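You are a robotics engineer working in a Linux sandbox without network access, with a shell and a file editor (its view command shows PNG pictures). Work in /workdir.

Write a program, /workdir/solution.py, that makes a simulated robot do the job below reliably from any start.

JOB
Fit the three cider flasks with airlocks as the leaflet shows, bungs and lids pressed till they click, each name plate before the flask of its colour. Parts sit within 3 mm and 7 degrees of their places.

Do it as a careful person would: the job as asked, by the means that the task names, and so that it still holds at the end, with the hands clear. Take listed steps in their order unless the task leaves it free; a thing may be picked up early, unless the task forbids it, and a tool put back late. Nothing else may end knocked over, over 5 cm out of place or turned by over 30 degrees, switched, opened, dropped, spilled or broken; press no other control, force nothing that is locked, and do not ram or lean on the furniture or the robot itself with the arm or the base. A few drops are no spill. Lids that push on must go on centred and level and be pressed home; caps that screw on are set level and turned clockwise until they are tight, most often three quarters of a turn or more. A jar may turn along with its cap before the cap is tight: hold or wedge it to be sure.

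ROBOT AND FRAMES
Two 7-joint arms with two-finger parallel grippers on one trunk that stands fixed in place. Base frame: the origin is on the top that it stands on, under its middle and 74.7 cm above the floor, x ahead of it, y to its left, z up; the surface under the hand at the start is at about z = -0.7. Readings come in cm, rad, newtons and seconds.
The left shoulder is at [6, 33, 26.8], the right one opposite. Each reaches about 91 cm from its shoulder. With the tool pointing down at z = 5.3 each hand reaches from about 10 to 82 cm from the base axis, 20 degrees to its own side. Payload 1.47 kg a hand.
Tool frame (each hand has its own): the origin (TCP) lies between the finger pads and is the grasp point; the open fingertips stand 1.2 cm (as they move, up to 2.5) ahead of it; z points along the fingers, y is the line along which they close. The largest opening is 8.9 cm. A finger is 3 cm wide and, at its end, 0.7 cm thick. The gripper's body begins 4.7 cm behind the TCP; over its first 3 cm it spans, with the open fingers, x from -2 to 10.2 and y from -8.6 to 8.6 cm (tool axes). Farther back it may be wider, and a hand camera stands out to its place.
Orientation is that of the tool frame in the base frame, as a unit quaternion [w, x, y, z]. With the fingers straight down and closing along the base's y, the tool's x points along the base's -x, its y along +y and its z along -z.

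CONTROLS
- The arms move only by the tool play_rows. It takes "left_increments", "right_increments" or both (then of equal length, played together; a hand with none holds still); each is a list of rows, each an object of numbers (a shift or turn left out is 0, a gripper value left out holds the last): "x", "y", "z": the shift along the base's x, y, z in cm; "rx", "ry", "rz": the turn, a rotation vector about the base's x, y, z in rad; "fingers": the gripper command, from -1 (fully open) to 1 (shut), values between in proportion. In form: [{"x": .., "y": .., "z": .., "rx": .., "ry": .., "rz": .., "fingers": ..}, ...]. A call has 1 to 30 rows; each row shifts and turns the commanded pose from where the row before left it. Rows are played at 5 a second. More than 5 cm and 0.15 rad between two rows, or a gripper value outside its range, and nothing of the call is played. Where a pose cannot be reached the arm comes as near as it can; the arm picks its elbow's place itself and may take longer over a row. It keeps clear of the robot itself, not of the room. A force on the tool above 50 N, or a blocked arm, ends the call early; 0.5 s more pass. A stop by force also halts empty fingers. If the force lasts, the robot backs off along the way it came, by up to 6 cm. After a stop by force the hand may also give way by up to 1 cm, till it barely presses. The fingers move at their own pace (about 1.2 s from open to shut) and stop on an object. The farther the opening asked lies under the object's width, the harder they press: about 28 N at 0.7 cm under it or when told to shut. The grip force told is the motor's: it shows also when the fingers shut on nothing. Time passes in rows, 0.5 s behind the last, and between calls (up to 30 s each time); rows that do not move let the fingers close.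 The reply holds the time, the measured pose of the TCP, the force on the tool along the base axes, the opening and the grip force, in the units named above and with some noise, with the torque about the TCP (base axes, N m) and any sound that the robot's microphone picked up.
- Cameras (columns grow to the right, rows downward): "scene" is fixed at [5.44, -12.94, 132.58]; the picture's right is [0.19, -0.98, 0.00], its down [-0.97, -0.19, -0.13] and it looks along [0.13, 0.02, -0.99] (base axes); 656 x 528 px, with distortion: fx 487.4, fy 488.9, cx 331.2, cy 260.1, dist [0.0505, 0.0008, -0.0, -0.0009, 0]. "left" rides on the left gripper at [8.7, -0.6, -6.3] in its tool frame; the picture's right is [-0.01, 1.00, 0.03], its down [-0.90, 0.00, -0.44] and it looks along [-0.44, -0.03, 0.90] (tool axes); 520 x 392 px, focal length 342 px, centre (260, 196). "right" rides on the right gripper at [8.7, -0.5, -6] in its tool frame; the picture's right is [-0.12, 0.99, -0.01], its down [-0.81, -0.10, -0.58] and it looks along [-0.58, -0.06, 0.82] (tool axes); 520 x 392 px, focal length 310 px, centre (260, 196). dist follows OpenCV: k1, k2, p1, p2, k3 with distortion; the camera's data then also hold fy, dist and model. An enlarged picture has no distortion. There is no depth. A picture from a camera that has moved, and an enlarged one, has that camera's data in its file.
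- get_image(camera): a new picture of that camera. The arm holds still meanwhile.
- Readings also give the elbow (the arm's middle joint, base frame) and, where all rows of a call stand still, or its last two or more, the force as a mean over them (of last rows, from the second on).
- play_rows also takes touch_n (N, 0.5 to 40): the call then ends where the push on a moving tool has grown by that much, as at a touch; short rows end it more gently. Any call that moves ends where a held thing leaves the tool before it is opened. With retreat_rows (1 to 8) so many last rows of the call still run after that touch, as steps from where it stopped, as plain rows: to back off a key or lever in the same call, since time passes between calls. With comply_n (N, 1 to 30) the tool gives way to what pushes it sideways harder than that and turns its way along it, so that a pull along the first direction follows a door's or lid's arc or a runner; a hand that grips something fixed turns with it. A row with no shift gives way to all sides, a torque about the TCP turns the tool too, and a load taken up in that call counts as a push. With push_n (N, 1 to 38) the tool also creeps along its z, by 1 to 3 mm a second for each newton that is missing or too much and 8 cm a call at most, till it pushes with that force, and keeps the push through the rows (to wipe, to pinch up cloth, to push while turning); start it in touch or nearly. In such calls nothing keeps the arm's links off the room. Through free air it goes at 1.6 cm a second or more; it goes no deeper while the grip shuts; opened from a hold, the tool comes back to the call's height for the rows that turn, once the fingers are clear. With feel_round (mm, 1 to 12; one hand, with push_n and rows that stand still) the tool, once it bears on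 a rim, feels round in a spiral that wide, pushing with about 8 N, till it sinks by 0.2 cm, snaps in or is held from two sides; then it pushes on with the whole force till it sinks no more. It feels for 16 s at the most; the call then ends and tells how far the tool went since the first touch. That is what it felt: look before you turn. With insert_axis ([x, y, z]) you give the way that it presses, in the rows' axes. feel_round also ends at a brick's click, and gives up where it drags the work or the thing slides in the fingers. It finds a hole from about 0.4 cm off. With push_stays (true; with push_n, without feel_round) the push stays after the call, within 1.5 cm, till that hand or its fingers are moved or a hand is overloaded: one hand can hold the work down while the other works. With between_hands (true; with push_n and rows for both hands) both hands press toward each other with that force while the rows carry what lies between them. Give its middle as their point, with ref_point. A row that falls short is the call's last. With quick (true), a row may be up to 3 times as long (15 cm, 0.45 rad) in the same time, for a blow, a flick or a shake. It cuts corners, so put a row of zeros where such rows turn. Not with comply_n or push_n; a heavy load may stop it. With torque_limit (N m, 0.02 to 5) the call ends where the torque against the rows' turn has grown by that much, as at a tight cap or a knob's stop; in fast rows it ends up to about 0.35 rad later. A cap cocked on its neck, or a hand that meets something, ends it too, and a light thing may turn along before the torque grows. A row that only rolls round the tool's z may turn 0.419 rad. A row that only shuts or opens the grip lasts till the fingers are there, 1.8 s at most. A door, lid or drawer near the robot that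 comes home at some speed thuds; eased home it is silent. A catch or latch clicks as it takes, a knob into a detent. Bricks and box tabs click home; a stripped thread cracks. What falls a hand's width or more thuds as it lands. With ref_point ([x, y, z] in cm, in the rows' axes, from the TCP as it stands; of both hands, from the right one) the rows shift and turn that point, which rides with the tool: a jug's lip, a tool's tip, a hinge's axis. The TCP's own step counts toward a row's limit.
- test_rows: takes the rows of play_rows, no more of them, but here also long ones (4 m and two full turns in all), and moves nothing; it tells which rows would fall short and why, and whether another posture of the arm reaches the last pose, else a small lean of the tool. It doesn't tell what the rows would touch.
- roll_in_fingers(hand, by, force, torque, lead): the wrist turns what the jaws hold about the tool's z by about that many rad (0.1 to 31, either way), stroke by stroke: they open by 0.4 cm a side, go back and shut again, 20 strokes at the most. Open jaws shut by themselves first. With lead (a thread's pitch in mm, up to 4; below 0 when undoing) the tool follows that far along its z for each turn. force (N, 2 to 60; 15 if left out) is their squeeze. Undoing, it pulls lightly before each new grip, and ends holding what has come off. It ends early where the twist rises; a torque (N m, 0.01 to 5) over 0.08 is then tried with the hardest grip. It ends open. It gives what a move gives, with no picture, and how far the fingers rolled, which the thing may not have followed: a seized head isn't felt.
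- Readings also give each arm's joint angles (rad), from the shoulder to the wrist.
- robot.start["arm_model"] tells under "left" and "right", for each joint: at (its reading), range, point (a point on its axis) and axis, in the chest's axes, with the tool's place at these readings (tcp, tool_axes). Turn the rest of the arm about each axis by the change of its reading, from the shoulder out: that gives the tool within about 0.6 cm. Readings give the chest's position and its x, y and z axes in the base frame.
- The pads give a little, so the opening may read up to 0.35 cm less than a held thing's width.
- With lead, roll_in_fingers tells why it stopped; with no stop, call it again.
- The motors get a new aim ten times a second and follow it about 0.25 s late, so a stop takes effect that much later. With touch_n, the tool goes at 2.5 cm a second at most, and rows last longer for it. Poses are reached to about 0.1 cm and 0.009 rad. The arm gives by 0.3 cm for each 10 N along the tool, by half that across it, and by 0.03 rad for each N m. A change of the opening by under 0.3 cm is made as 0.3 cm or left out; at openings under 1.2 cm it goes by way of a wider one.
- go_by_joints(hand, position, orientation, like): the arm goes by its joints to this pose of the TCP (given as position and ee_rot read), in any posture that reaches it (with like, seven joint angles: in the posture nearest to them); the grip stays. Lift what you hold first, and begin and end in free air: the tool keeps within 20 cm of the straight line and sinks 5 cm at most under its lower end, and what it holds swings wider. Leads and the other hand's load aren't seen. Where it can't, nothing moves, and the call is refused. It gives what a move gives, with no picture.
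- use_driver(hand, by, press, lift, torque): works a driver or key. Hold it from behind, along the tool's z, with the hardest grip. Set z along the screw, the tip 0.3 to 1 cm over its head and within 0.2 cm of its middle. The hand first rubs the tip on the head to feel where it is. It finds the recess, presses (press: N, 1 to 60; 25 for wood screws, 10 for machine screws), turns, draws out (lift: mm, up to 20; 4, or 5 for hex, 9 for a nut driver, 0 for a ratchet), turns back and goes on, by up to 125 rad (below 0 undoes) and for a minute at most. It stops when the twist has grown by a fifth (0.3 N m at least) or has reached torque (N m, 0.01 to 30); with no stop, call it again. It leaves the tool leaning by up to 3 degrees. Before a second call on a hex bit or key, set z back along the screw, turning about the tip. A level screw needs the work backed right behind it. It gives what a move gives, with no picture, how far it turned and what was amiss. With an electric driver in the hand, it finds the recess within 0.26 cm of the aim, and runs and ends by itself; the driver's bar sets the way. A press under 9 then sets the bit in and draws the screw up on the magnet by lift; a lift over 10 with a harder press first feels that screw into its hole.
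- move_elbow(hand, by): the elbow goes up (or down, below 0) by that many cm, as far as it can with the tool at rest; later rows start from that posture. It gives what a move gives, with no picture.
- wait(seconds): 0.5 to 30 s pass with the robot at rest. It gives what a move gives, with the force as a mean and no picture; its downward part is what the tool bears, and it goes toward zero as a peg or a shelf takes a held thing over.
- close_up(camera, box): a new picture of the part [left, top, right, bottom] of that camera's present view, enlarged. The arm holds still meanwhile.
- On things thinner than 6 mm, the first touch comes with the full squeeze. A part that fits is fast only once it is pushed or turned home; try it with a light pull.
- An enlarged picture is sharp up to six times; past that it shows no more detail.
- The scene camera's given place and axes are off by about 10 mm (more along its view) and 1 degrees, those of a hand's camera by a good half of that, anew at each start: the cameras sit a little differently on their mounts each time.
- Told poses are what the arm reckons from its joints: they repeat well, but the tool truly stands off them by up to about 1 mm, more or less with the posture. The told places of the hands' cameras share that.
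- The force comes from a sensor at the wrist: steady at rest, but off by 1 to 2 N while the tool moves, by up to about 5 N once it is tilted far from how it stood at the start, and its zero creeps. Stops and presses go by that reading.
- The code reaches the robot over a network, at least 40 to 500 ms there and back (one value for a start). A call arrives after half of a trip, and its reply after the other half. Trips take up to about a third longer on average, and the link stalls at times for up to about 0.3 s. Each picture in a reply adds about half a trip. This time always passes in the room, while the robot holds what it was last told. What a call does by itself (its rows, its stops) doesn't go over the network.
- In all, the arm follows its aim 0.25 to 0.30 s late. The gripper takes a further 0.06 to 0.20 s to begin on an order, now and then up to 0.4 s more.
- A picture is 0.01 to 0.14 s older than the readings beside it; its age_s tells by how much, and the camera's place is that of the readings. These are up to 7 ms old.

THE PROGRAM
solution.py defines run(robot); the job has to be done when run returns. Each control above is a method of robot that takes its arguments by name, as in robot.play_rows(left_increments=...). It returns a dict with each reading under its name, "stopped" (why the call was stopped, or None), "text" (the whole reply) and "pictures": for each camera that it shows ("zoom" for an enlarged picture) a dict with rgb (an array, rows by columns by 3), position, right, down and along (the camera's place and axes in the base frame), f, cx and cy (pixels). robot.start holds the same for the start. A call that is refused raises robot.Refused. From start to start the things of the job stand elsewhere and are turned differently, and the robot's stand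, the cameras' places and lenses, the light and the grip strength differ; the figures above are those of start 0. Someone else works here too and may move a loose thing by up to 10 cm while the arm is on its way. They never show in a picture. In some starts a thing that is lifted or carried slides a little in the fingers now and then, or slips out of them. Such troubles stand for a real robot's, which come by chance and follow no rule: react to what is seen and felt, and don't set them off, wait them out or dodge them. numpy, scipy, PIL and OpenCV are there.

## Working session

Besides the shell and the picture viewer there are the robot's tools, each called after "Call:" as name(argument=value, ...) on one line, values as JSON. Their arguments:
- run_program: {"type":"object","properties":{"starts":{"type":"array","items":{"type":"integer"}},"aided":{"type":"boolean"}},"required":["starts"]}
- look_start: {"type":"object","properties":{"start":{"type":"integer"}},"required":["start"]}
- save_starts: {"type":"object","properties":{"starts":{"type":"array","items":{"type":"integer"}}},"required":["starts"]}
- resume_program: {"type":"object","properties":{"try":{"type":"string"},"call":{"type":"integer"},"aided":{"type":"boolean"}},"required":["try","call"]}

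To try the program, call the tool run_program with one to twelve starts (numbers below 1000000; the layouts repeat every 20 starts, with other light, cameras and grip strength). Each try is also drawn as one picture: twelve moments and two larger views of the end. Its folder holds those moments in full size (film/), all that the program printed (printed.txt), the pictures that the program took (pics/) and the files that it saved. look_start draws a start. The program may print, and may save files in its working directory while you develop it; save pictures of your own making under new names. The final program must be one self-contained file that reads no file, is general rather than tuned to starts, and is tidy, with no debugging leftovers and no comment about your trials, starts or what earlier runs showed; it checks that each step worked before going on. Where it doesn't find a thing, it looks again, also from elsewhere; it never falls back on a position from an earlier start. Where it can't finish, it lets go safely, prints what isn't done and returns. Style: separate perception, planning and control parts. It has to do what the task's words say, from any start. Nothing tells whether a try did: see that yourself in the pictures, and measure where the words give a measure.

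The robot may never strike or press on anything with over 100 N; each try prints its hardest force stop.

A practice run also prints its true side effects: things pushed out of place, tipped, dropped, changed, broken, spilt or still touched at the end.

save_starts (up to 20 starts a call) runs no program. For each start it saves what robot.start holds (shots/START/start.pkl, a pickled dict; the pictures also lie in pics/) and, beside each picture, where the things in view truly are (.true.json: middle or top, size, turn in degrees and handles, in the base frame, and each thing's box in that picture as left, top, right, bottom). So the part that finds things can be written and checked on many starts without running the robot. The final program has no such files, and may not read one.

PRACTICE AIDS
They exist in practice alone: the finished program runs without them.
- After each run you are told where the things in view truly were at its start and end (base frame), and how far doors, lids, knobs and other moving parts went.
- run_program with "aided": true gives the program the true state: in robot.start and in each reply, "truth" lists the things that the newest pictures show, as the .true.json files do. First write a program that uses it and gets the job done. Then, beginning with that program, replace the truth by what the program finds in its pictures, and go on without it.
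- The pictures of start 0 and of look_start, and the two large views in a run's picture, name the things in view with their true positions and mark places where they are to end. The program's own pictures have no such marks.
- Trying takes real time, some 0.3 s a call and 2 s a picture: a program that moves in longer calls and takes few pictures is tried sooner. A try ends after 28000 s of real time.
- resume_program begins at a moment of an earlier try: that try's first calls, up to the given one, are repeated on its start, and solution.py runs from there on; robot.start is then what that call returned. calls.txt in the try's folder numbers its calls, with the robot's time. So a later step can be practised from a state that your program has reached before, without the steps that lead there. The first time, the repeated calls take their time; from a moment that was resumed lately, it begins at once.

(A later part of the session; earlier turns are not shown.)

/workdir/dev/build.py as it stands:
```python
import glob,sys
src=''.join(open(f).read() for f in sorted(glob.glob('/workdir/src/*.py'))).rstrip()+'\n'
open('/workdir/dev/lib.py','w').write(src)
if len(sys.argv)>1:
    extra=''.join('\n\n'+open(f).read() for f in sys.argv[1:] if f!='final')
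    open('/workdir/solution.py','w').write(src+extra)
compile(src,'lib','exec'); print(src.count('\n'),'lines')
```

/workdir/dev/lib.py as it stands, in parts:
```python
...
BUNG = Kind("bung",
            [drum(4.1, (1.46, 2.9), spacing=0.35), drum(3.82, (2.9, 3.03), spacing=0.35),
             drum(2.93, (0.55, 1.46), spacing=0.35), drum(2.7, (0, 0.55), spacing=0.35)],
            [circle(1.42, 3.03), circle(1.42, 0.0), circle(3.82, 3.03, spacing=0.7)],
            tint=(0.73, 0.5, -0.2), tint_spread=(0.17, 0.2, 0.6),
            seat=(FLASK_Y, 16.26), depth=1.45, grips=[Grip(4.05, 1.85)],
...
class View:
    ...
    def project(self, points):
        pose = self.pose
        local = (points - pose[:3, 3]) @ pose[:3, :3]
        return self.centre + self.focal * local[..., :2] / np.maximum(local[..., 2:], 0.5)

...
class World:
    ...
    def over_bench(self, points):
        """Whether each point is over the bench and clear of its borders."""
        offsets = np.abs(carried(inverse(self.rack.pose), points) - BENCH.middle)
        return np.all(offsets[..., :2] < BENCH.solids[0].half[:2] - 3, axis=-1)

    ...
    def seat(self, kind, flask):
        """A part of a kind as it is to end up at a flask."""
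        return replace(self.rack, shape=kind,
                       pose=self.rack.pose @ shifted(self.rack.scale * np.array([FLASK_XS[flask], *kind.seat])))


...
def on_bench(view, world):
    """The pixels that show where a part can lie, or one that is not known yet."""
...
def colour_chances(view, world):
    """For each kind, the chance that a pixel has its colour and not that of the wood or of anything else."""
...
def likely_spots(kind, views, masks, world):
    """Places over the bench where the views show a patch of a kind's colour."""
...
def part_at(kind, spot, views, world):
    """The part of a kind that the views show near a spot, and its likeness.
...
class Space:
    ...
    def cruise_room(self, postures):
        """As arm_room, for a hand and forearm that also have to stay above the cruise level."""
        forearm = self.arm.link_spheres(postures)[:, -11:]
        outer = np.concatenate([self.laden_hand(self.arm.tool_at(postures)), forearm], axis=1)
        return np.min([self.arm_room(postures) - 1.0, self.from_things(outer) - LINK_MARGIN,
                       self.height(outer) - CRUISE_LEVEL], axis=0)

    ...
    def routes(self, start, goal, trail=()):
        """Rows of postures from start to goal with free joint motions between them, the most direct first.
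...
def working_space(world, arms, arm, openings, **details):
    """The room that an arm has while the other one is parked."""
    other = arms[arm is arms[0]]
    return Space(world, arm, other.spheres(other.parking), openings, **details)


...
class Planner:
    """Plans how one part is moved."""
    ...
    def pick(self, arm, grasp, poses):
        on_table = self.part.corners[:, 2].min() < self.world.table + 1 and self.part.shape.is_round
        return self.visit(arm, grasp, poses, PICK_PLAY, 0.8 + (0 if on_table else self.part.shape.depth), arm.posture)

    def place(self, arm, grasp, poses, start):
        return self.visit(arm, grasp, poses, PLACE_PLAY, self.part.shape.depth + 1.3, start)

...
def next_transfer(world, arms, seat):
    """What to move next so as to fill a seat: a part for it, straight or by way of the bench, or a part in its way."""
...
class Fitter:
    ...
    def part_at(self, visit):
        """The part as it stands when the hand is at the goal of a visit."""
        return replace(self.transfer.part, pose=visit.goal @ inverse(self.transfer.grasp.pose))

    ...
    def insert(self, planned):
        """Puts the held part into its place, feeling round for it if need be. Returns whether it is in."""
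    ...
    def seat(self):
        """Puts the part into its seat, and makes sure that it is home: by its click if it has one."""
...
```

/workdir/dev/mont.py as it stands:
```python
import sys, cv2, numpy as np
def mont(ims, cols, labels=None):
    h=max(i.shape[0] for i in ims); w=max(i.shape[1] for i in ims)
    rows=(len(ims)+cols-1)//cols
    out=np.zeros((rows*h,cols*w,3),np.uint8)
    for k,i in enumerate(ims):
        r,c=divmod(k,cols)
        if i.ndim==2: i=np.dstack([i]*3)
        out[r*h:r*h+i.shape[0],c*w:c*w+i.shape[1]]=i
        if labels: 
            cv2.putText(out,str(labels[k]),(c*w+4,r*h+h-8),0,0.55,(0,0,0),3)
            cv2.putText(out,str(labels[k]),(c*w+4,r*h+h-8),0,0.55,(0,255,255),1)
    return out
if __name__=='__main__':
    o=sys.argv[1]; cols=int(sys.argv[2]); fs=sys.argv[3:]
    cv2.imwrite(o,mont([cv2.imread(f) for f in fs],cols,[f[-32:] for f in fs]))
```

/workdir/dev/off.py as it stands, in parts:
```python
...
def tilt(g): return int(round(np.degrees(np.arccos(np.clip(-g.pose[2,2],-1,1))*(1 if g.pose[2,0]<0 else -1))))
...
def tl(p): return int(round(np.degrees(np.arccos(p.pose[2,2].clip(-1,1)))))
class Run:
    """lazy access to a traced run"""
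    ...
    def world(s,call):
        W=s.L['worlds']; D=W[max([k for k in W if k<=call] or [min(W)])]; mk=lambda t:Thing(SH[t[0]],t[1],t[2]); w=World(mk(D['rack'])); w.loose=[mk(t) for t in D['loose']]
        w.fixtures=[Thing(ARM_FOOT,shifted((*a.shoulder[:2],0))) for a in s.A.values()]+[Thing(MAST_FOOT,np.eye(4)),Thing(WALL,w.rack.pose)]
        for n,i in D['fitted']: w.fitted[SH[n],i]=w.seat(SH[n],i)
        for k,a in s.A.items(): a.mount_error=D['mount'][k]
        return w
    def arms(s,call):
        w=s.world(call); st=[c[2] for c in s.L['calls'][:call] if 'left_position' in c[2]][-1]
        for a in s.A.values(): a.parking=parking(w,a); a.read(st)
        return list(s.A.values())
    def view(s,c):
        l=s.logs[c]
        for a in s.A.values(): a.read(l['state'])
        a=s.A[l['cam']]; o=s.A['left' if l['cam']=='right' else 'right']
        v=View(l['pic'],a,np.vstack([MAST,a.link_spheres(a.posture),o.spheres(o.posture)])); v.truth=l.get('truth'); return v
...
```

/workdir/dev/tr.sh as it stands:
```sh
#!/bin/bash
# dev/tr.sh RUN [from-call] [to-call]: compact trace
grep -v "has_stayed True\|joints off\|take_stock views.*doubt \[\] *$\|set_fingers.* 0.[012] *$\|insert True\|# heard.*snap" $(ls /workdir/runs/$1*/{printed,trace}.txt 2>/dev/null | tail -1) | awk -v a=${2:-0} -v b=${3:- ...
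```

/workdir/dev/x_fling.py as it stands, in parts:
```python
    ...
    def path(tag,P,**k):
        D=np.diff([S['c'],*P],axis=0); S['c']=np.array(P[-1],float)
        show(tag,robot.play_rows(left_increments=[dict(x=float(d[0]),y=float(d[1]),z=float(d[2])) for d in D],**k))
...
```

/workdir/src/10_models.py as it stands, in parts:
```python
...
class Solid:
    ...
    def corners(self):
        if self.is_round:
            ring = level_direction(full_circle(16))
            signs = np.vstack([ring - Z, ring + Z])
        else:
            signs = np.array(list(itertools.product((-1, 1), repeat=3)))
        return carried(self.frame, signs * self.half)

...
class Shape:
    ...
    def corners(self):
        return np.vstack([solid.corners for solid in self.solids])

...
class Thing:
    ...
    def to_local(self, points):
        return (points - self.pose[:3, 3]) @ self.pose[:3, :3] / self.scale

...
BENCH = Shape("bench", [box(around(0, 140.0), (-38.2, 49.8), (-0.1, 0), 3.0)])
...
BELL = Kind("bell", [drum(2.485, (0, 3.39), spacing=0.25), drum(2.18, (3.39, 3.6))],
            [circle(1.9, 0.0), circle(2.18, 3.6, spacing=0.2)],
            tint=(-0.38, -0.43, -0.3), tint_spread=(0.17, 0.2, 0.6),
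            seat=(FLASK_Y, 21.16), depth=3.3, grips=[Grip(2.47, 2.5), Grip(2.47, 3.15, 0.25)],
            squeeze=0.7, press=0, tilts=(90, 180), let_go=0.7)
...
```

```bash
cd /workdir; cat src/25_finding.py src/28_near.py
```

```text
# ======================================================================================
# Perception: finding the things on the table
# ======================================================================================

MAP_CORNER = np.array([-40.0, -120.0, 0.0])
MAP_SIZE = np.array([170, 240])


@dataclass
class World:
    """What is known of the bench and the things on it."""

    rack: Thing = None
    fixtures: list = field(default_factory=list)
    loose: list = field(default_factory=list)
    fitted: dict = field(default_factory=dict)  # by kind and flask
    losses: list = field(default_factory=list)  # places where something has gone missing

    @property
    def table(self):
        return self.rack.pose[2, 3] if self.rack else -0.5

    def over_bench(self, points):
        """Whether each point is over the bench and clear of its borders."""
        offsets = np.abs(carried(inverse(self.rack.pose), points) - BENCH.middle)
        return np.all(offsets[..., :2] < BENCH.solids[0].half[:2] - 3, axis=-1)

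    def bench_grid(self, pitch):
        """Points on the bench, clear of its borders."""
        (left, front, _), (right, back, _) = BENCH.corners.min(axis=0) + 4, BENCH.corners.max(axis=0) - 4
        x, y = np.meshgrid(np.arange(left, right + 1, pitch), np.arange(front, back + 1, pitch))
        return carried(self.rack.pose, np.stack([x, y, 0 * x], axis=-1))

    def floor_at(self, spot):
        """The height of the bench at a spot, or that of the low thing which stands there."""
        heights = self.table + np.arange(0, 6, 0.1)
        column = spot * (1, 1, 0) + np.outer(heights + 0.05, Z)
        room = np.min([thing.distance(column) for thing in [self.rack, *self.parts(BLOCK, REST)]], axis=0)
        return heights[np.argmax(room > 0)]

    def things(self, but=()):
        known = [self.rack, *self.fixtures, *self.loose, *self.fitted.values()]
        return [thing for thing in known if thing and thing not in but]

    def screens(self):
        """The things that can hide something on the bench."""
        return [thing for thing in self.things() if thing.shape is not WALL]

    def parts(self, *kinds):
        return [thing for thing in self.loose if thing.shape in kinds]

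    def missing(self, shape):
        """How many things of a shape have yet to be found."""
        return (len(FLASK_XS) if shape in AIRLOCK else 1) - sum(thing.shape is shape for thing in self.things())

    def without(self, thing):
        return replace(self, loose=[other for other in self.loose if other is not thing])

    def admit(self, things):
        """Takes in things, in their order, as long as any of their shape are missing."""
        for thing in things:
            if self.missing(thing.shape) and thing not in self.loose:
                self.loose.append(thing)

    def lose(self, thing):
        self.loose = self.without(thing).loose
        self.losses.append(np.append(thing.middle[:2], self.table + 2))

    def has_loss_near(self, spot):
        return any(length(spot - loss) < 20 for loss in self.losses)

    def seat(self, kind, flask):
        """A part of a kind as it is to end up at a flask."""
        return replace(self.rack, shape=kind,
                       pose=self.rack.pose @ shifted(self.rack.scale * np.array([FLASK_XS[flask], *kind.seat])))


def mean_of_views(layers, weights):
    """A weighted mean that fades where no view has any weight."""
    return sum(layer * weight for layer, weight in zip(layers, weights)) / (sum(weights) + np.float32(1))


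def peaks_of(scores, count, apart):
    """Rows and columns of the highest cells that have no higher one near them."""
    tops = np.argwhere((scores >= cv2.dilate(scores, np.ones((apart, apart), np.uint8))) & (scores > 0))
    return tops[np.argsort(-scores[tuple(tops.T)])[:count]]


def edge_map(views, masks, height):
    """The edges that the views agree on at a height, as the cosine and sine of twice their direction."""
    frame, fine, layers, weights = shifted(MAP_CORNER + (-0.25, -0.25, height)), tuple(2 * MAP_SIZE), [], []
    for view, mask in zip(views, masks):
        plan = view.seen_from_above(cv2.GaussianBlur(view.rgb, (0, 0), 1.0), frame, fine, 0.5)
        dx, dy = (cv2.Sobel(plan, -1, *order) / (4 * length(plan) + 160)[..., None] for order in ((1, 0), (0, 1)))
        doubled = np.stack([(dy * dy - dx * dx).sum(axis=2), -2 * (dx * dy).sum(axis=2)], axis=-1)
        doubled /= (length(doubled) + (2 * EDGE_CONTRAST) ** 2)[..., None]
        weight = cv2.erode(view.seen_from_above(mask, frame, fine, 0.5), np.ones((5, 5), np.uint8))
        layers.append(cv2.resize(doubled, tuple(MAP_SIZE), interpolation=cv2.INTER_AREA))
        weights.append(cv2.resize(weight, tuple(MAP_SIZE), interpolation=cv2.INTER_AREA)[..., None])
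    edges = mean_of_views(layers, weights)
    return cv2.GaussianBlur(edges, (0, 0), 0.9) - cv2.GaussianBlur(edges, (0, 0), 3.0)


def outline_matches(model, views, masks, headings=full_circle(72), count=80):
    """Copies of a thing that stands at the origin, put where its level edges agree best with the views."""
    points, tangents = model.edges(model.middle + (0, -20, 300))
    level = np.abs(tangents[:, 2]) < 0.1
    edges = np.hstack([points, tangents])[level]
    tiers = np.round(edges[:, 2] / 1.2)
    maps = {tier: edge_map(views, masks, edges[tiers == tier, 2].mean()) for tier in np.unique(tiers)}
    half, spins, scores = int(length(points[:, :2]).max()) + 2, turned(Z, headings), []
    for spin in spins:
        x, y, _, dx, dy, _ = carried_edges(spin, edges).T
        cells = np.round([y, x]).astype(int) + half
        scores.append(np.zeros(MAP_SIZE[::-1], np.float32))
        doubled = [dx * dx - dy * dy, 2 * dx * dy]
        for (tier, agreed), (channel, wanted) in itertools.product(maps.items(), enumerate(doubled)):
            kernel = np.zeros((2 * half + 1,) * 2, np.float32)
            np.add.at(kernel, tuple(cells), wanted * (tiers == tier))
            scores[-1] += cv2.filter2D(agreed[..., channel], -1, kernel, borderType=cv2.BORDER_CONSTANT)
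    best_spins = np.argmax(scores, axis=0)
    return [replace(model, pose=shifted(MAP_CORNER + (column, row, 0)) @ spins[best_spins[row, column]] @ model.pose)
            for row, column in peaks_of(np.max(scores, axis=0), count, 7)]


def find_rack(views, arms, screens):
    """The rack, with the cameras calibrated on it, or None. Its bench is the top that the arms stand on."""
    for arm in arms:
        arm.mount_error = np.eye(4)
    feet = np.array([arm.shoulder * (1, 1, 0) for arm in arms])
    masks = [view.uncovered(screens) for view in views]
    guesses = [guess for guess in outline_matches(resting(RACK, 1.0, np.eye(4), -0.5), views, masks)
               if Thing(BENCH, guess.pose).distance(feet).max() < 1.5]
    if not guesses:
        return None
    rack, _ = best_fit(guesses[:8], views, screens, sliding(1.2, 0.05, 0.3, 0.04), 2.5)
    rack = calibrate(rack, views, screens)
    return rack if support(rack, views, screens) > 0.5 and share_shown(rack, views, screens) > 0.8 else None


def match_plates(views, world):
    """For each flask, the name plate that has the colour of its band; None if the views leave doubt."""
    rack, normals, tints = world.rack, level_direction(full_circle(36)), []
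    for x in FLASK_XS:
        band = rack.to_world((FLASK_WIDTH / 2 + 0.15) * normals + (x, FLASK_Y, LABEL_HEIGHT))
        colours = []
        for view in views:
            facing = np.sum(unit(view.eye - band) @ rack.pose[:3, :3] * normals, axis=1)
            shown = view.shows(band, [*world.screens(), view.fingers]) & (facing > 0.25)
            colours += list(sampled(view.rgb, view.project(band)[None])[0, shown])
        if len(colours) < 5:
            return None
        tints.append(np.median(tints_of(np.array(colours)), axis=0)[:2])
    misfits = {plates: np.sum(np.subtract(tints, [plate.tint[:2] for plate in plates]) ** 2)
               for plates in itertools.permutations(PLATES)}
    best, second, *_ = sorted(misfits, key=misfits.get)
    return best if misfits[second] - misfits[best] > 0.2 else None


def least_seen(views, world, wanted, tried, hints):
    """A list with the middle of a large part of the bench that the views show less often than wanted, if any.

    Places near the hints come first, then those near the rack.
    """
    grid = world.bench_grid(2.0) + Z
    cells = grid.reshape(-1, 3)
    sights = sum(view.shows(cells, [*world.screens(), view.fingers]) * ramp(length(cells - view.eye), 110, 75)
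                 for view in views)
    need = ramp(sights + np.zeros(len(cells)), wanted, 0) ** 2
    need *= np.min([thing.distance(cells) - 1.5 for thing in world.things()]
                   + [length(cells - spot) - 8 for spot in tried], axis=0) > 0
    scores = need * cv2.GaussianBlur(need.reshape(grid.shape[:2]), (0, 0), 6).ravel()
    chances = 0.01 + ramp(length(cells - world.rack.middle), 70, 45)
    scores *= (scores > 0.04 / wanted) * (chances + sum(10 * ramp(length(cells - hint), 45, 10) for hint in hints))
    return [cells[scores.argmax()]] if scores.any() else []


def is_upright(part):
    return part.pose[2, 2] > 0.8


def turned_over(part, turn):
    """A part turned about its middle, by a rotation given in its own frame."""
    middle = part.scale * part.shape.middle
    return replace(part, pose=part.pose @ shifted(middle) @ turn @ shifted(-middle))


def resting(shape, scale, attitude, floor, spot=(0, 0)):
    """A thing that lies in an attitude on a floor of some height, with its middle over a spot."""
    thing = Thing(shape, attitude, scale)
    x, y = spot[:2] - thing.middle[:2]
    return replace(thing, pose=shifted((x, y, floor - thing.corners[:, 2].min())) @ attitude)


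# ======================================================================================
# Perception: close looks
# ======================================================================================


def second_thoughts(part, like, view, world):
    """A part and its likeness, or another account of it that fits a close view clearly better."""
    rivals = dict(accounts(part.shape, part.middle, [view], world))
    askew, askew_like = propped_up([part, *rivals], [view], world)
    doubt = 1.5 if is_upright(part) and not world.has_loss_near(part.middle) else 1.15
    best = max([(part, 1.15 * like), *rivals.items(), (askew, askew_like / doubt)], key=lambda pair: pair[1])[0]
    return best, likeness(best, [view], world)


def follow_up(world, view, wanted):
    """Corrects a wanted part and the things near it by a fresh view, and forgets those that are gone."""
    colour_chances(view, world)
    for thing in sorted(world.loose, key=view.zoom, reverse=True):
        needed = 0.25 if thing is wanted else 0.7
        if view.zoom(thing) > 10 and share_shown(thing, [view], world.screens()) > needed:
            is_part = thing.shape in KINDS
            can_turn = not (is_part and thing.shape.is_round and abs(thing.pose[2, 2]) > 0.8)
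            seen, score = best_fit([thing], [view], world.screens(), sliding(0.4, 0.25 / thing.radius * can_turn))
            seen = right_way_round(seen, [view]) if thing is wanted else seen
            score = likeness(seen, [view], world) if is_part else score
            if thing is wanted and score < SURE_LIKENESS:
                seen, score = second_thoughts(seen, score, view, world.without(thing))
            if score < LEAST_LIKENESS:
                world.lose(thing)
            elif is_part:
                thing.pose = seen.pose


def has_stayed(part, view, world):
    """Whether a part is, for all that a view shows, where it was seen a moment ago."""
    if share_shown(part, [view], world.screens()) < 0.25:
        return True
    colour_chances(view, world)
    seen, _ = best_fit([part], [view], world.screens(), sliding(0.3))
    return length(seen.middle - part.middle) < 0.6 and likeness(seen, [view], world) > LEAST_LIKENESS / 2


def squeezed(part, view):
    """A held part as it looks: the fingers flatten a rubber bung."""
    if part.shape is not BUNG:
        return part
    closing = inverse(part.pose) @ view.tool[:, 1]
    flattening = 1 - (view.arm.opening + PAD_GIVE) / np.ptp(part.corners @ view.tool[:3, 1])
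    return replace(part, shape=BUNG.carried(np.eye(4) - flattening * np.outer(closing, closing)))


def find_held(part, view):
    """A part in the fingers, which may have slid or swung from where it was taken.

    The simplest account that fits is preferred. The size of a hard round part tells its distance, too.
    """
    if view.arm.opening < EDGE_ON_WIDTH:
        return part
    x, y, z = view.tool[:3, :3].T
    model, across = squeezed(part, view), unit(np.cross(y, part.middle - view.eye))
    steady, score = best_fit([model], [view], (), freedom([0.15 * across, 0.1 * y], 0.002 * np.eye(3)))
    slid, slid_score = best_fit([model], [view], (), freedom([0.6 * x, 0.1 * y, 0.6 * z], 0.002 * np.eye(3)))
    swung, swung_score = best_fit([model, slid], [view], (), freedom([0.6 * x, 0.1 * y, 0.6 * z], [0.2 * y]))
    has_slid = slid_score > 1.2 * score or abs((steady.middle - model.middle) @ across) > 0.2
    held = slid if has_slid and slid_score > 0.95 * score else steady
    held = swung if swung_score > 1.2 * max(score, slid_score) else held
    if part.shape in (CUP, BELL, LID):
        held = settle(held, [view], (), freedom(0.3 * np.eye(3)), (2.5, 1.5, 1.2, 1.0))
    return replace(part, pose=held.pose)


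def assembly(world):
    """The rack and what has been fitted to it, as one thing; the bells are hidden in their cups."""
    shapes = [RACK] + [kind.carried(shifted((FLASK_XS[flask], *kind.seat)))
                       for kind, flask in world.fitted if kind is not BELL]
    whole = Shape("assembly", [solid for shape in shapes for solid in shape.solids],
                  [mark for shape in shapes for mark in shape.marks])
    return replace(world.rack, shape=whole)


def find_standing(plate, view, world):
    """A plate that is known to stand upright between the fingers, but not how far along them."""
    colour_chances(view, world)
    along, across, _ = plate.pose[:3, :3].T
    guesses = [replace(plate, pose=shifted(shift * along) @ plate.pose) for shift in (0.0, -0.8, 0.8)]
    return best_fit(guesses, [view], (), freedom([0.5 * along, 0.1 * across]))[0]


def find_seated(seat, view, world):
    """The part that a view shows at or next to a seat, or None. In doubt it stands upright."""
    colour_chances(view, world)
    offset = rack_offset(view, world, seat)
    expected = [replace(seat, pose=offset @ seat.pose)]
    part, score = best_fit(expected, [view], world.screens(), sliding(0.25))
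    if seat.shape is not BELL:  # of which too little is in view to tell its height or tilt
        cocked, cocked_score = best_fit(expected, [view], world.screens(), freedom(0.3 * np.eye(3), 0.15 * np.eye(3)))
        part = cocked if cocked_score > 1.25 * score else part
    if likeness(part, [view], world) > LEAST_LIKENESS:
        return replace(part, pose=inverse(offset) @ part.pose)
    return None


def rack_offset(view, world, part):
    """The motion that takes the rack from where it is thought to be to where a view shows it behind a part.

    For a bell or a lid, only its cup counts. Down at the plates, too little is in view to tell the height.
    """
    if part.shape in (BELL, LID):
        cups = [world.seat(CUP, flask) for flask in range(len(FLASK_XS))]
        landmark, free = min(cups, key=lambda cup: length(cup.middle - part.middle)), sliding(0.2)
    else:
        landmark = assembly(world)
        free = freedom(0.2 * np.eye(3), 0.004 * np.eye(3)) if part.shape in AIRLOCK else sliding(0.15, 0.004)
    return fit(landmark, [view], [part, *world.fixtures], free).pose @ inverse(landmark.pose)
```

```bash
cd /workdir; sed -n 1,200p dev/off.py | grep -n "def \|class " ; cd dev; ./tr.sh 054_start230 195 225 | cut -c1-220 | head -60
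```

```text
6:def load(run,sel=None):
15:def draw(v,things,screens=(),k=1,mask=False):
25:def crop(v,t,things,size=200,screens=()):
32:def err(a): s,t=difference(np.eye(4),a.mount_error); return np.r_[s,np.degrees(t)]
33:def yaw(t): return np.degrees(np.arctan2(t.pose[1,0],t.pose[0,0]))
34:def save(ims,cols,labels=None,f='a'): cv2.imwrite(f'/workdir/tmp/{f}.jpg',mont(ims,cols,labels))
37:def true_things(T,s):
43:def surveys(): return sorted(glob.glob('/workdir/runs/01[234]_*'),key=lambda r:int(r.split('start')[-1])%20)
44:def thing_of(t,s,table):
49:def true_world(n,run=None):
57:def tilt(g): return int(round(np.degrees(np.arccos(np.clip(-g.pose[2,2],-1,1))*(1 if g.pose[2,0]<0 else -1))))
59:def full_world(n):
70:def replay(run,call):
79:def calls(L,a,b):
85:def tl(p): return int(round(np.degrees(np.arccos(p.pose[2,2].clip(-1,1)))))
86:class Run:
88:    def __init__(s,run):
91:    def world(s,call):
97:    def arms(s,call):
101:    def view(s,c):
106:    def pics(s,cs,cols=3,k=.8): save([cv2.resize(s.logs[c]['pic']['rgb'][...,::-1],None,fx=k,fy=k,interpolation=cv2.INTER_AREA) for c in cs],cols,cs)
107:    def lines(s,name): return [(int(m[1]),SH[m[2]],np.array(m[3].split(),float),int(m[4])) for m in re.finditer(rf'^ *(\d+) +\d+ {name} (.*?)@\[(.*?)\]/(\d+)',s.txt,re.M)]
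 200 404 look_at [-6.88 -9.89 1.61] 
 206 418 look_at [-6.88 -9.89 1.61] 
 209 425 ==== left bung@[-1.54 -8.37 1.02]/0 w3.8 tilt 15->15 seat False (3s)
Setback: the left arm has no free way.
 210 430 ==== left bung@[-1.54 -8.37 1.02]/0 w3.8 tilt 15->15 seat False (3s)
Setback: the left arm has no free way.
 211 437 ==== left bung@[-1.54 -8.37 1.02]/0 w3.8 tilt 15->15 seat False (3s)
Setback: the left arm has no free way.
 212 443 ==== left bung@[-1.54 -8.37 1.02]/0 w3.8 tilt 15->15 seat False (3s)
Setback: the left arm has no free way.
 213 450 ==== left bung@[-1.54 -8.37 1.02]/0 w3.8 tilt 15->15 seat False (3s)
Setback: the left arm has no free way.
 214 456 ==== left bung@[-1.54 -8.37 1.02]/0 w3.8 tilt 15->15 seat False (3s)
Setback: the left arm has no free way.
 215 463 ==== left bung@[-1.54 -8.37 1.02]/0 w3.8 tilt 15->15 seat False (3s)
Setback: the left arm has no free way.
 216 469 ==== left bung@[-1.54 -8.37 1.02]/0 w3.8 tilt 15->15 seat False (3s)
Setback: the left arm has no free way.
 217 476 ==== left bung@[-1.54 -8.37 1.02]/0 w3.8 tilt 15->15 seat False (3s)
Setback: the left arm has no free way.
 218 482 ==== left bung@[-1.54 -8.37 1.02]/0 w3.8 tilt 15->15 seat False (3s)
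Setback: the left arm has no free way.
 219 489 ==== left bung@[-1.54 -8.37 1.02]/0 w3.8 tilt 15->15 seat False (3s)
Setback: the left arm has no free way.
 220 495 ==== left cup@[89.16 5.3 3.25]/0 w3.8 tilt 45->45 seat True 
 225 508 follow_up cup@[88.83 5.27 3.25]/0 err[-0.07 -0.03 0.05]/0 s1.00 l0.67
```

```bash
cd /workdir; sed -n '/^class Run/,$p' dev/off.py; cat src/15_robot.py
```

```text
class Run:
    """lazy access to a traced run"""
    def __init__(s,run):
        s.dir=glob.glob(f'/workdir/runs/{run}*')[0]; s.L=L=pickle.load(open(s.dir+'/log.pkl','rb')); s.txt=open((glob.glob(s.dir+'/trace.txt')+[s.dir+'/printed.txt'])[0]).read()
        s.A={k:Arm(k,L['start']) for k in('left','right')}; s.logs={int(l['tag'][1:]):l for l in L['log']}
    def world(s,call):
        W=s.L['worlds']; D=W[max([k for k in W if k<=call] or [min(W)])]; mk=lambda t:Thing(SH[t[0]],t[1],t[2]); w=World(mk(D['rack'])); w.loose=[mk(t) for t in D['loose']]
        w.fixtures=[Thing(ARM_FOOT,shifted((*a.shoulder[:2],0))) for a in s.A.values()]+[Thing(MAST_FOOT,np.eye(4)),Thing(WALL,w.rack.pose)]
        for n,i in D['fitted']: w.fitted[SH[n],i]=w.seat(SH[n],i)
        for k,a in s.A.items(): a.mount_error=D['mount'][k]
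        return w
    def arms(s,call):
        w=s.world(call); st=[c[2] for c in s.L['calls'][:call] if 'left_position' in c[2]][-1]
        for a in s.A.values(): a.parking=parking(w,a); a.read(st)
        return list(s.A.values())
    def view(s,c):
        l=s.logs[c]
        for a in s.A.values(): a.read(l['state'])
        a=s.A[l['cam']]; o=s.A['left' if l['cam']=='right' else 'right']
        v=View(l['pic'],a,np.vstack([MAST,a.link_spheres(a.posture),o.spheres(o.posture)])); v.truth=l.get('truth'); return v
    def pics(s,cs,cols=3,k=.8): save([cv2.resize(s.logs[c]['pic']['rgb'][...,::-1],None,fx=k,fy=k,interpolation=cv2.INTER_AREA) for c in cs],cols,cs)
    def lines(s,name): return [(int(m[1]),SH[m[2]],np.array(m[3].split(),float),int(m[4])) for m in re.finditer(rf'^ *(\d+) +\d+ {name} (.*?)@\[(.*?)\]/(\d+)',s.txt,re.M)]
# ======================================================================================
# Models: the robot
# ======================================================================================

FULL_OPENING = 8.88
PAD_WIDTH = 3.1
PAD_GIVE = 0.19  # how much less than the width of a held part the opening reads
EDGE_ON_WIDTH = 1.5  # of a held part that is thinner than this, the camera sees only an edge


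def beads(start, end, radius, count):
    """A row of spheres, each a centre and a radius."""
    return np.column_stack([np.linspace(start, end, count), np.full(count, radius)])


# The links of the right arm, pointing straight up, from its shoulder; each with the joint before it.
# The left arm is its mirror image.
LINKS = (
    (0, beads((0, 0, -8), (0, 0, -4), 5.2, 2)),
    (0, beads((0, 0, 0), (0, 0, 0), 6.2, 1)),
    (0, beads((0, 3.5, -3.5), (0, 3.5, -3.5), 5.0, 1)),
    (1, beads((0, 6.5, 0), (0, 7.5, 9), 5.0, 3)),
    (1, beads((0, 4.5, 12), (0, 0, 18), 5.0, 3)),
    (2, beads((0.5, 0, 23), (5.25, 1, 29.3), 4.9, 3)),
    (3, beads((5.25, -3, 29.3), (5.25, -7, 29.3), 4.9, 2)),
    (3, beads((1, -7, 32), (-2.5, -2, 41), 4.9, 3)),
    (4, beads((-2.5, 0, 45), (-2.5, 0, 49), 4.5, 2)),
    (4, beads((-2.5, -4, 54), (-2.5, -6, 63.5), 4.0, 3)),
    (5, beads((-2.5, -2, 63.5), (-2.5, 1, 63.5), 4.4, 2)),
    (5, beads((-10.1, 0, 62), (-10.1, 0, 71), 4.4, 4)),
)
MAST = np.vstack([beads((-2, 0, 14), (-14, 0, 72), 3.0, 16), beads((-14, 0, 80), (-14, 0, 80), 8.5, 1)])
MAST_FOOT = Shape("foot of the mast", [drum(11.2, (-1, 4.0)), drum(9.0, (4.0, 9.0)),
                                       box((-16.0, 7.5), around(0, 5.6), (8.2, 11.4))])
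ARM_FOOT = Shape("foot of an arm", [box((-9.6, 8.3), around(0, 13.4), (-1, 0)), drum(12.6, (0, 1.6)),
                                    drum(9.8, (1.6, 17.0)), box((-11.0, 0), around(0, 5.0), (0, 8.0))])
# The robot lets no hand come nearer to the foot of an arm than this.
ARM_GUARD = Shape("guard", [drum(13.5, (-1, 10.5), x=1.9), drum(14.8, (-1, 19.0))])


def finger_swing(opening):
    """The angle of the parallel links that carry a finger."""
    return np.arcsin((opening / 2 - 0.9) / 5.5)


def fingertip(opening):
    """How far the fingertips stand ahead of the TCP."""
    return 5.5 * np.cos(finger_swing(opening)) - 3.0


def finger_shape(opening):
    """The two fingers in the tool frame."""
    half, tip = opening / 2, fingertip(opening)
    solids = []
    for side in (-1, 1):
        solids.append(box(around(0, PAD_WIDTH), (side * half, side * (half + 0.7)), (tip - 4.6, tip)))
        solids.append(box(around(0, 1.8), (side * (half + 0.1), side * (half + 1.35)), (tip - 5.4, tip - 0.9)))
    return Shape("fingers", solids)


def hand_spheres(opening, mount):
    """Spheres that cover the gripper and its camera, in the tool frame."""
    half, tip, swing = opening / 2, fingertip(opening), finger_swing(opening) + 0.5
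    knuckle = np.array([0, 3.5 + 4.7 * np.sin(swing), 4.7 * np.cos(swing) - 9.1])
    side = np.vstack(
        [beads((x, half + 0.35, tip - 0.35), (x, half + 0.35, tip - 4.2), 0.37, 5) for x in (-1.2, 1.2)]
        + [beads((0, half + 0.35, tip - 0.35), (0, half + 0.35, tip - 0.35), 0.37, 1),
           beads((0, half + 0.7, tip - 1.5), (0, half + 0.7, tip - 3.5), 0.7, 3),
           beads((0, half + 1.1, tip - 4.6), (0, half + 2.6, tip - 6.1), 0.9, 2),
           beads(knuckle, (0, 3.5, -9.1), 0.8, 4),
           beads((0, 2.6, -7.2), (0, 2.6, -9.5), 2.6, 2)])
    lens = carried(mount, (0, 0, -2.3))
    return np.vstack([side, side * (1, -1, 1, 1),
                      beads((0, 0, -7.0), (0, 0, -7.0), 2.5, 1),
                      beads((0, 0, -11.5), (0, 0, -17), 4.2, 3),
                      beads((-3.7, 0, -9.5), (-3.7, 0, -10.3), 2.1, 2),
                      beads(lens, lens, 2.5, 1),
                      beads((4.5, 0, -11.7), (7.5, 0, -9.8), 0.9, 3)])


def carried_spheres(pose, spheres):
    centres = carried(pose, spheres[:, :3])
    return np.concatenate([centres, np.broadcast_to(spheres[:, 3:], centres.shape[:-1] + (1,))], axis=-1)


def camera_pose(picture):
    return from_axes([picture["right"], picture["down"], picture["along"]], picture["position"])


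class Arm:
    """The kinematics of an arm, its camera's mount and its latest readings."""

    def __init__(self, side, start):
        self.side = side
        self.read(start)
        model, chest = start["arm_model"][side], np.array(start["chest position"])
        self.lowest, self.highest = np.transpose(model["range"])
        undone, axes, pivots = np.eye(4), [], []
        for point, axis, angle in zip(model["point"], model["axis"], model["at"]):
            pivots.append(carried(undone, chest + point))
            axes.append(unit(undone[:3, :3] @ axis))
            undone = shifted(pivots[-1]) @ turned(axes[-1], -angle) @ shifted(-pivots[-1]) @ undone
        self.axes, self.pivots, self.shoulder = np.array(axes), np.array(pivots), pivots[0]
        self.senses = np.sign(self.axes.sum(axis=1))
        self.upright_tool = undone @ from_axes(model["tool_axes"], chest + model["tcp"])
        self.twists = np.zeros((7, 4, 4))
        self.twists[:, :3, :3] = np.cross(np.eye(3), self.axes[:, None])
        self.twists[:, :3, 3] = np.cross(self.pivots, self.axes)
        self.mount = inverse(self.tool) @ camera_pose(start["pictures"][side])
        self.mount_error = np.eye(4)
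        self.parking = self.posture
        self.shunned = []  # postures in which a step has lately failed
        self.trail = []  # the postures from which it has set out on long moves
        self.way_back = []  # the tool poses by which it has come down from cruise level
        self.load = None  # the part in its fingers, in the tool frame

    def read(self, reply):
        w, x, y, z = reply[f"{self.side}_ee_rot"]
        turn = Rotation.from_quat([x, y, z, w]).as_rotvec()
        self.tool = shifted(reply[f"{self.side}_position"]) @ turned(turn)
        self.posture = np.array(reply[f"{self.side}_joint angles"])
        self.opening = float(np.clip(reply[f"{self.side}_gripper_width"], 0, FULL_OPENING))
        self.is_gripping = reply[f"{self.side}_gripper_force"] > 4 and self.opening > 0.3

    @property
    def heading(self):
        """How far inward the hand stands from straight ahead of the shoulder, in degrees."""
        x, y, _ = self.tool[:3, 3] - self.shoulder
        return np.degrees(np.arctan2(y, x)) * self.senses[0]

    def frames(self, postures):
        """How each link is displaced from where it is when the arm points straight up."""
        angles = np.asarray(postures)[..., None, None]
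        frames = np.eye(4) + np.sin(angles) * self.twists + (1 - np.cos(angles)) * (self.twists @ self.twists)
        for joint in range(1, 7):
            frames[..., joint, :, :] = frames[..., joint - 1, :, :] @ frames[..., joint, :, :]
        return frames

    def tool_at(self, postures):
        return self.frames(postures)[..., 6, :, :] @ self.upright_tool

    def link_spheres(self, postures):
        frames = self.frames(postures) @ shifted(self.shoulder)
        mirror = (1, self.senses[0], 1, 1)
        return np.concatenate([carried_spheres(frames[..., joint, :, :], row * mirror) for joint, row in LINKS], -2)

    def spheres(self, posture):
        hand = carried_spheres(self.tool_at(posture), hand_spheres(self.opening, self.mount))
        return np.vstack([self.link_spheres(posture), hand])

    def slack(self, postures):
        """How far the joint nearest to the end of its range is from it."""
        return np.minimum(postures - self.lowest, self.highest - postures).min(axis=-1)

    def follow(self, posture, poses):
        """The postures of least joint motion along tool poses, or None if one is out of reach."""
        postures = []
        for pose in poses:
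            for _ in range(8):
                frames = self.frames(posture)
                tool = frames[6] @ self.upright_tool
                shift, turn = difference(tool, pose)
                error = np.concatenate([shift / 30, turn])
                if length(error) < 2e-3:
                    break
                axes = np.einsum("jab,jb->ja", frames[:, :3, :3], self.axes)
                pivots = np.einsum("jab,jb->ja", frames[:, :3, :3], self.pivots) + frames[:, :3, 3]
                rates = np.hstack([np.cross(axes, tool[:3, 3] - pivots) / 30, axes])
                step = rates @ np.linalg.solve(rates.T @ rates + 1e-3 * np.eye(6), error)
                posture = posture + step / max(1.0, np.abs(step).max() / 0.15)
            else:
                return None
            postures.append(posture)
        return np.array(postures)

    def solve(self, poses, swivels=24):
        """Postures that reach tool poses, each with the index of its pose.

        The last joint is sampled; the other six then follow in closed form.
        """
        upper, fore = self.pivots[3] - self.shoulder, self.pivots[4] - self.pivots[3]
        hands = np.asarray(poses) @ inverse(self.upright_tool)
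        x, y, _ = (carried(inverse(hands), self.shoulder) - self.pivots[6]).T
        index, swivel, wrist_side, shoulder_side = (
            grid.ravel() for grid in np.meshgrid(np.arange(len(hands)), full_circle(swivels), (-1, 1), (-1, 1)))
        q7 = swivel - np.arctan2(y, x)[index]
        wrists = hands[index] @ shifted(self.pivots[6]) @ turned(Z, -q7) @ shifted(-self.pivots[6])
        span = carried(wrists, self.pivots[4]) - self.shoulder
        bend = (length(span) ** 2 - upper @ upper - fore @ fore) / (2 * length(upper) * length(fore))
        q4 = np.arctan2(upper[0], upper[2]) - np.arctan2(fore[0], fore[2]) + np.arccos(np.clip(bend, -1, 1))
        in_forearm = carried(turned(Y, -q4), upper) + fore
        x, y, z = np.einsum("nba,nb->an", wrists[:, :3, :3], span)
        lean = in_forearm[:, 2] / np.hypot(x, z)
        q6 = wrist_side * np.arccos(np.clip(lean, -1, 1)) - np.arctan2(x, z)
        q5 = np.arctan2(0, in_forearm[:, 0]) - np.arctan2(y, x * np.cos(q6) + z * np.sin(q6))
        rest = wrists @ turned(Y, -q6) @ turned(Z, -q5) @ turned(Y, -q4)
        q1 = np.arctan2(shoulder_side * rest[:, 1, 2], shoulder_side * rest[:, 0, 2])
        q2 = shoulder_side * np.arccos(np.clip(rest[:, 2, 2], -1, 1))
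        q3 = np.arctan2(shoulder_side * rest[:, 2, 1], -shoulder_side * rest[:, 2, 0])
        postures = wrapped(np.column_stack([q1, q2, q3, q4, q5, q6, q7]) * self.senses)
        valid = (np.abs(bend) < 1) & (np.abs(lean) < 1) & (self.slack(postures) > 0)
        return postures[valid], index[valid]
```

```bash
cd /workdir/dev; python build.py >/dev/null; cat > /tmp/t230.py <<'E'
import sys; sys.path.insert(0,'/workdir/dev')
from off import *
import time
np.set_printoptions(precision=2,suppress=True,linewidth=200)
R=Run('054_start230'); w=R.world(209); arms=R.arms(209)
print([ (t.shape.name,t.middle) for t in w.loose], list((k.name,i) for k,i in w.fitted), w.rack.middle)
for a in arms: print(a.side,a.posture,a.parking,a.shoulder)
fl=[i for i in range(3) if (BUNG,i) not in w.fitted][0]
t=next_transfer(w,arms,w.seat(BUNG,fl))
print(t.pick.arm.side,t.pick.entry_posture,t.pick.entry[:3,3],t.pick.cost,t.place.entry_posture,t.place.cost)
a=t.pick.arm; sp=working_space(w,arms,a,5.1)
t0=time.time(); r=next(sp.routes(a.posture,t.pick.entry_posture),None); print(r,time.time()-t0)
print(sp.cruise_room(np.linspace(a.posture,t.pick.entry_posture,20)))
t0=time.time(); r=next(sp.routes(a.parking,t.pick.entry_posture),None); print(r,time.time()-t0)
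P=Planner(w,arms,t.part)
print([(a.side,tilt(g),round(P.pick_here(a,g).cost,1),P.pick_here(a,g).entry_posture) for a,g in P.holds if P.pick_here(a,g)])
E
python /tmp/t230.py
```

```text
[('leaflet', array([ 73.33, -34.01,  13.73])), ('bell', array([44.4 , 21.71,  1.28])), ('cup', array([41.56, -9.95,  3.25])), ('lid', array([ 31.6 , -17.63,   0.77])), ('bell', array([56.97, -8.79,  1.28])), ('lid', array([ 51.02, -12.59,   0.77])), ('bell', array([75.07, 18.02,  1.28])), ('lid', array([ 10.49, -19.49,   0.77])), ('cup', array([ 73.77, -17.54,   3.25])), ('cup', array([89.16,  5.3 ,  3.25])), ('slotted block', array([ 9.88, 14.4 ,  0.37])), ('airlock rest', array([65.14,  4.58,  2.23])), ('bung', array([-1.54, -8.37,  1.02]))] [('yellow name plate', 1), ('red name plate', 0), ('green name plate', 2), ('bung', 1), ('bung', 0)] [33.69  4.19  7.82]
left [-1.33 -0.11 -0.05  1.   -0.02  2.01  0.01] [-1.4  -0.1   0.    1.    0.    2.01  0.  ] [ 6.01 32.97 26.81]
right [ 0.88 -0.1  -0.01  1.    0.    2.04 -0.  ] [ 0.87 -0.1   0.    1.    0.    2.05  0.  ] [  6.01 -33.03  26.81]
left [ 0.62 -0.1   0.75  1.8   0.36  1.86  0.59] [ 3.64 -2.91 34.36] 1.699279728841856 [2.34 0.32 0.15 1.28 0.03 2.06 0.15] 0.8905528511432051
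[array([-0.67, -0.86,  1.26,  2.16, -0.36,  1.93, -0.02]), array([ 0.09, -0.52,  1.07,  1.7 ,  0.24,  2.17,  0.88]), array([ 0.62, -0.1 ,  0.75,  1.8 ,  0.36,  1.86,  0.59])] 1.2497270107269287
[ 0.31  0.31  0.31  0.31  0.31  0.31  0.31  0.31  0.31  0.31  0.31  0.31  0.31  0.31 -3.11 -3.52 -5.93 -4.58 -2.75  0.31]
[array([-0.3 , -0.34, -0.03,  1.46,  0.6 ,  2.02,  0.55]), array([ 0.8 , -0.58, -0.07,  1.92,  1.21,  2.03,  1.1 ]), array([ 0.07, -0.52,  1.08,  1.7 ,  0.25,  2.17,  0.87]), array([ 0.62, -0.1 ,  0.75,  1.8 ,  0.36,  1.86,  0.59])] 1.6978497505187988
[]
```

```bash
cd /workdir/dev; cat > /tmp/t224.py <<'E'
import sys; sys.path.insert(0,'/workdir/dev')
from off import *
import time
np.set_printoptions(precision=2,suppress=True,linewidth=200)
R=Run('054_start224'); w=R.world(338); arms=R.arms(338)
print([ (t.shape.name,t.middle) for t in w.loose], list((k.name,i) for k,i in w.fitted), w.rack.middle, w.table)
vs=[R.view(c) for c in (338,349,409)]
tr=[t for t in vs[0].truth if 'bell' in str(t.get('name',t))]
for t in tr: print(t)
w.losses=[np.array([15,30,1.])]
spot=np.array([13.1,36.4,.7])
print('over bench',w.over_bench(spot),w.rack.to_local(spot),BENCH.corners.min(0),BENCH.corners.max(0))
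masks=[on_bench(v,w) for v in vs]
for v,m in zip(vs,masks):
    u=v.project(spot[None])[0].astype(int); print(u,m[u[1]-8:u[1]+8,u[0]-8:u[0]+8].mean(), colour_chances(v,w)[BELL][u[1]-5:u[1]+5,u[0]-5:u[0]+5].mean())
print(likely_spots(BELL,vs,masks,w))
p,l=part_at(BELL,spot,vs,w); print(p and (p.middle,tl(p)),l)
if p:
    w.loose.append(p)
    for i in range(3):
        if (BELL,i) not in w.fitted:
            w.loose=[t for t in w.loose if t.shape is not BELL or t is p]
            t=next_transfer(w,arms,w.seat(BELL,i)); print(t and (t.pick.arm.side,t.seat)); break
E
python /tmp/t224.py; grep -n "BENCH\b" ../src/10_models.py
```

```text
[('leaflet', array([69.22, 13.69, 13.45])), ('bell', array([20.46, 13.04,  1.3 ])), ('bell', array([44.63, 19.51,  1.3 ])), ('lid', array([ 54.78, -25.3 ,   0.73])), ('lid', array([34.71, 23.78,  0.73])), ('lid', array([ 46.79, -22.25,   0.73])), ('bell', array([ 26.99, -59.78,   1.3 ])), ('slotted block', array([ 35.51, -70.62,   0.29])), ('airlock rest', array([31.06,  8.4 ,  0.89]))] [('yellow name plate', 1), ('red name plate', 0), ('green name plate', 2), ('bung', 1), ('bung', 0), ('bung', 2), ('cup', 1), ('cup', 0), ('cup', 2)] [ 33.4  -28.37   8.45] -0.5290908339470084
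{'name': 'airlock bell', 'centre': [13.1, 36.4, 0.7], 'size': [2.5, 2.5, 3.7], 'yaw': 43.0, 'tilt': 89, 'foot_top_z': [-0.6, 2.0]}
{'name': 'airlock bell', 'centre': [20.5, 13.1, 1.3], 'size': [2.5, 2.5, 3.7], 'yaw': 114.0, 'tilt': 0, 'foot_top_z': [-0.5, 3.1]}
over bench True [-64.79 -16.77   1.21] [-70.  -38.2  -0.1] [70.  49.8  0. ]
[ 68 376] 0.0 0.96584857
[274 114] 0.0 0.9541305
[130  46] 0.0 0.96279174
[array([15.5 , 17.  ,  1.63])]
(array([13.02, 36.4 ,  0.73]), 90) 0.5960734041186112
None
228:BENCH = Shape("bench", [box(around(0, 140.0), (-38.2, 49.8), (-0.1, 0), 3.0)])
```

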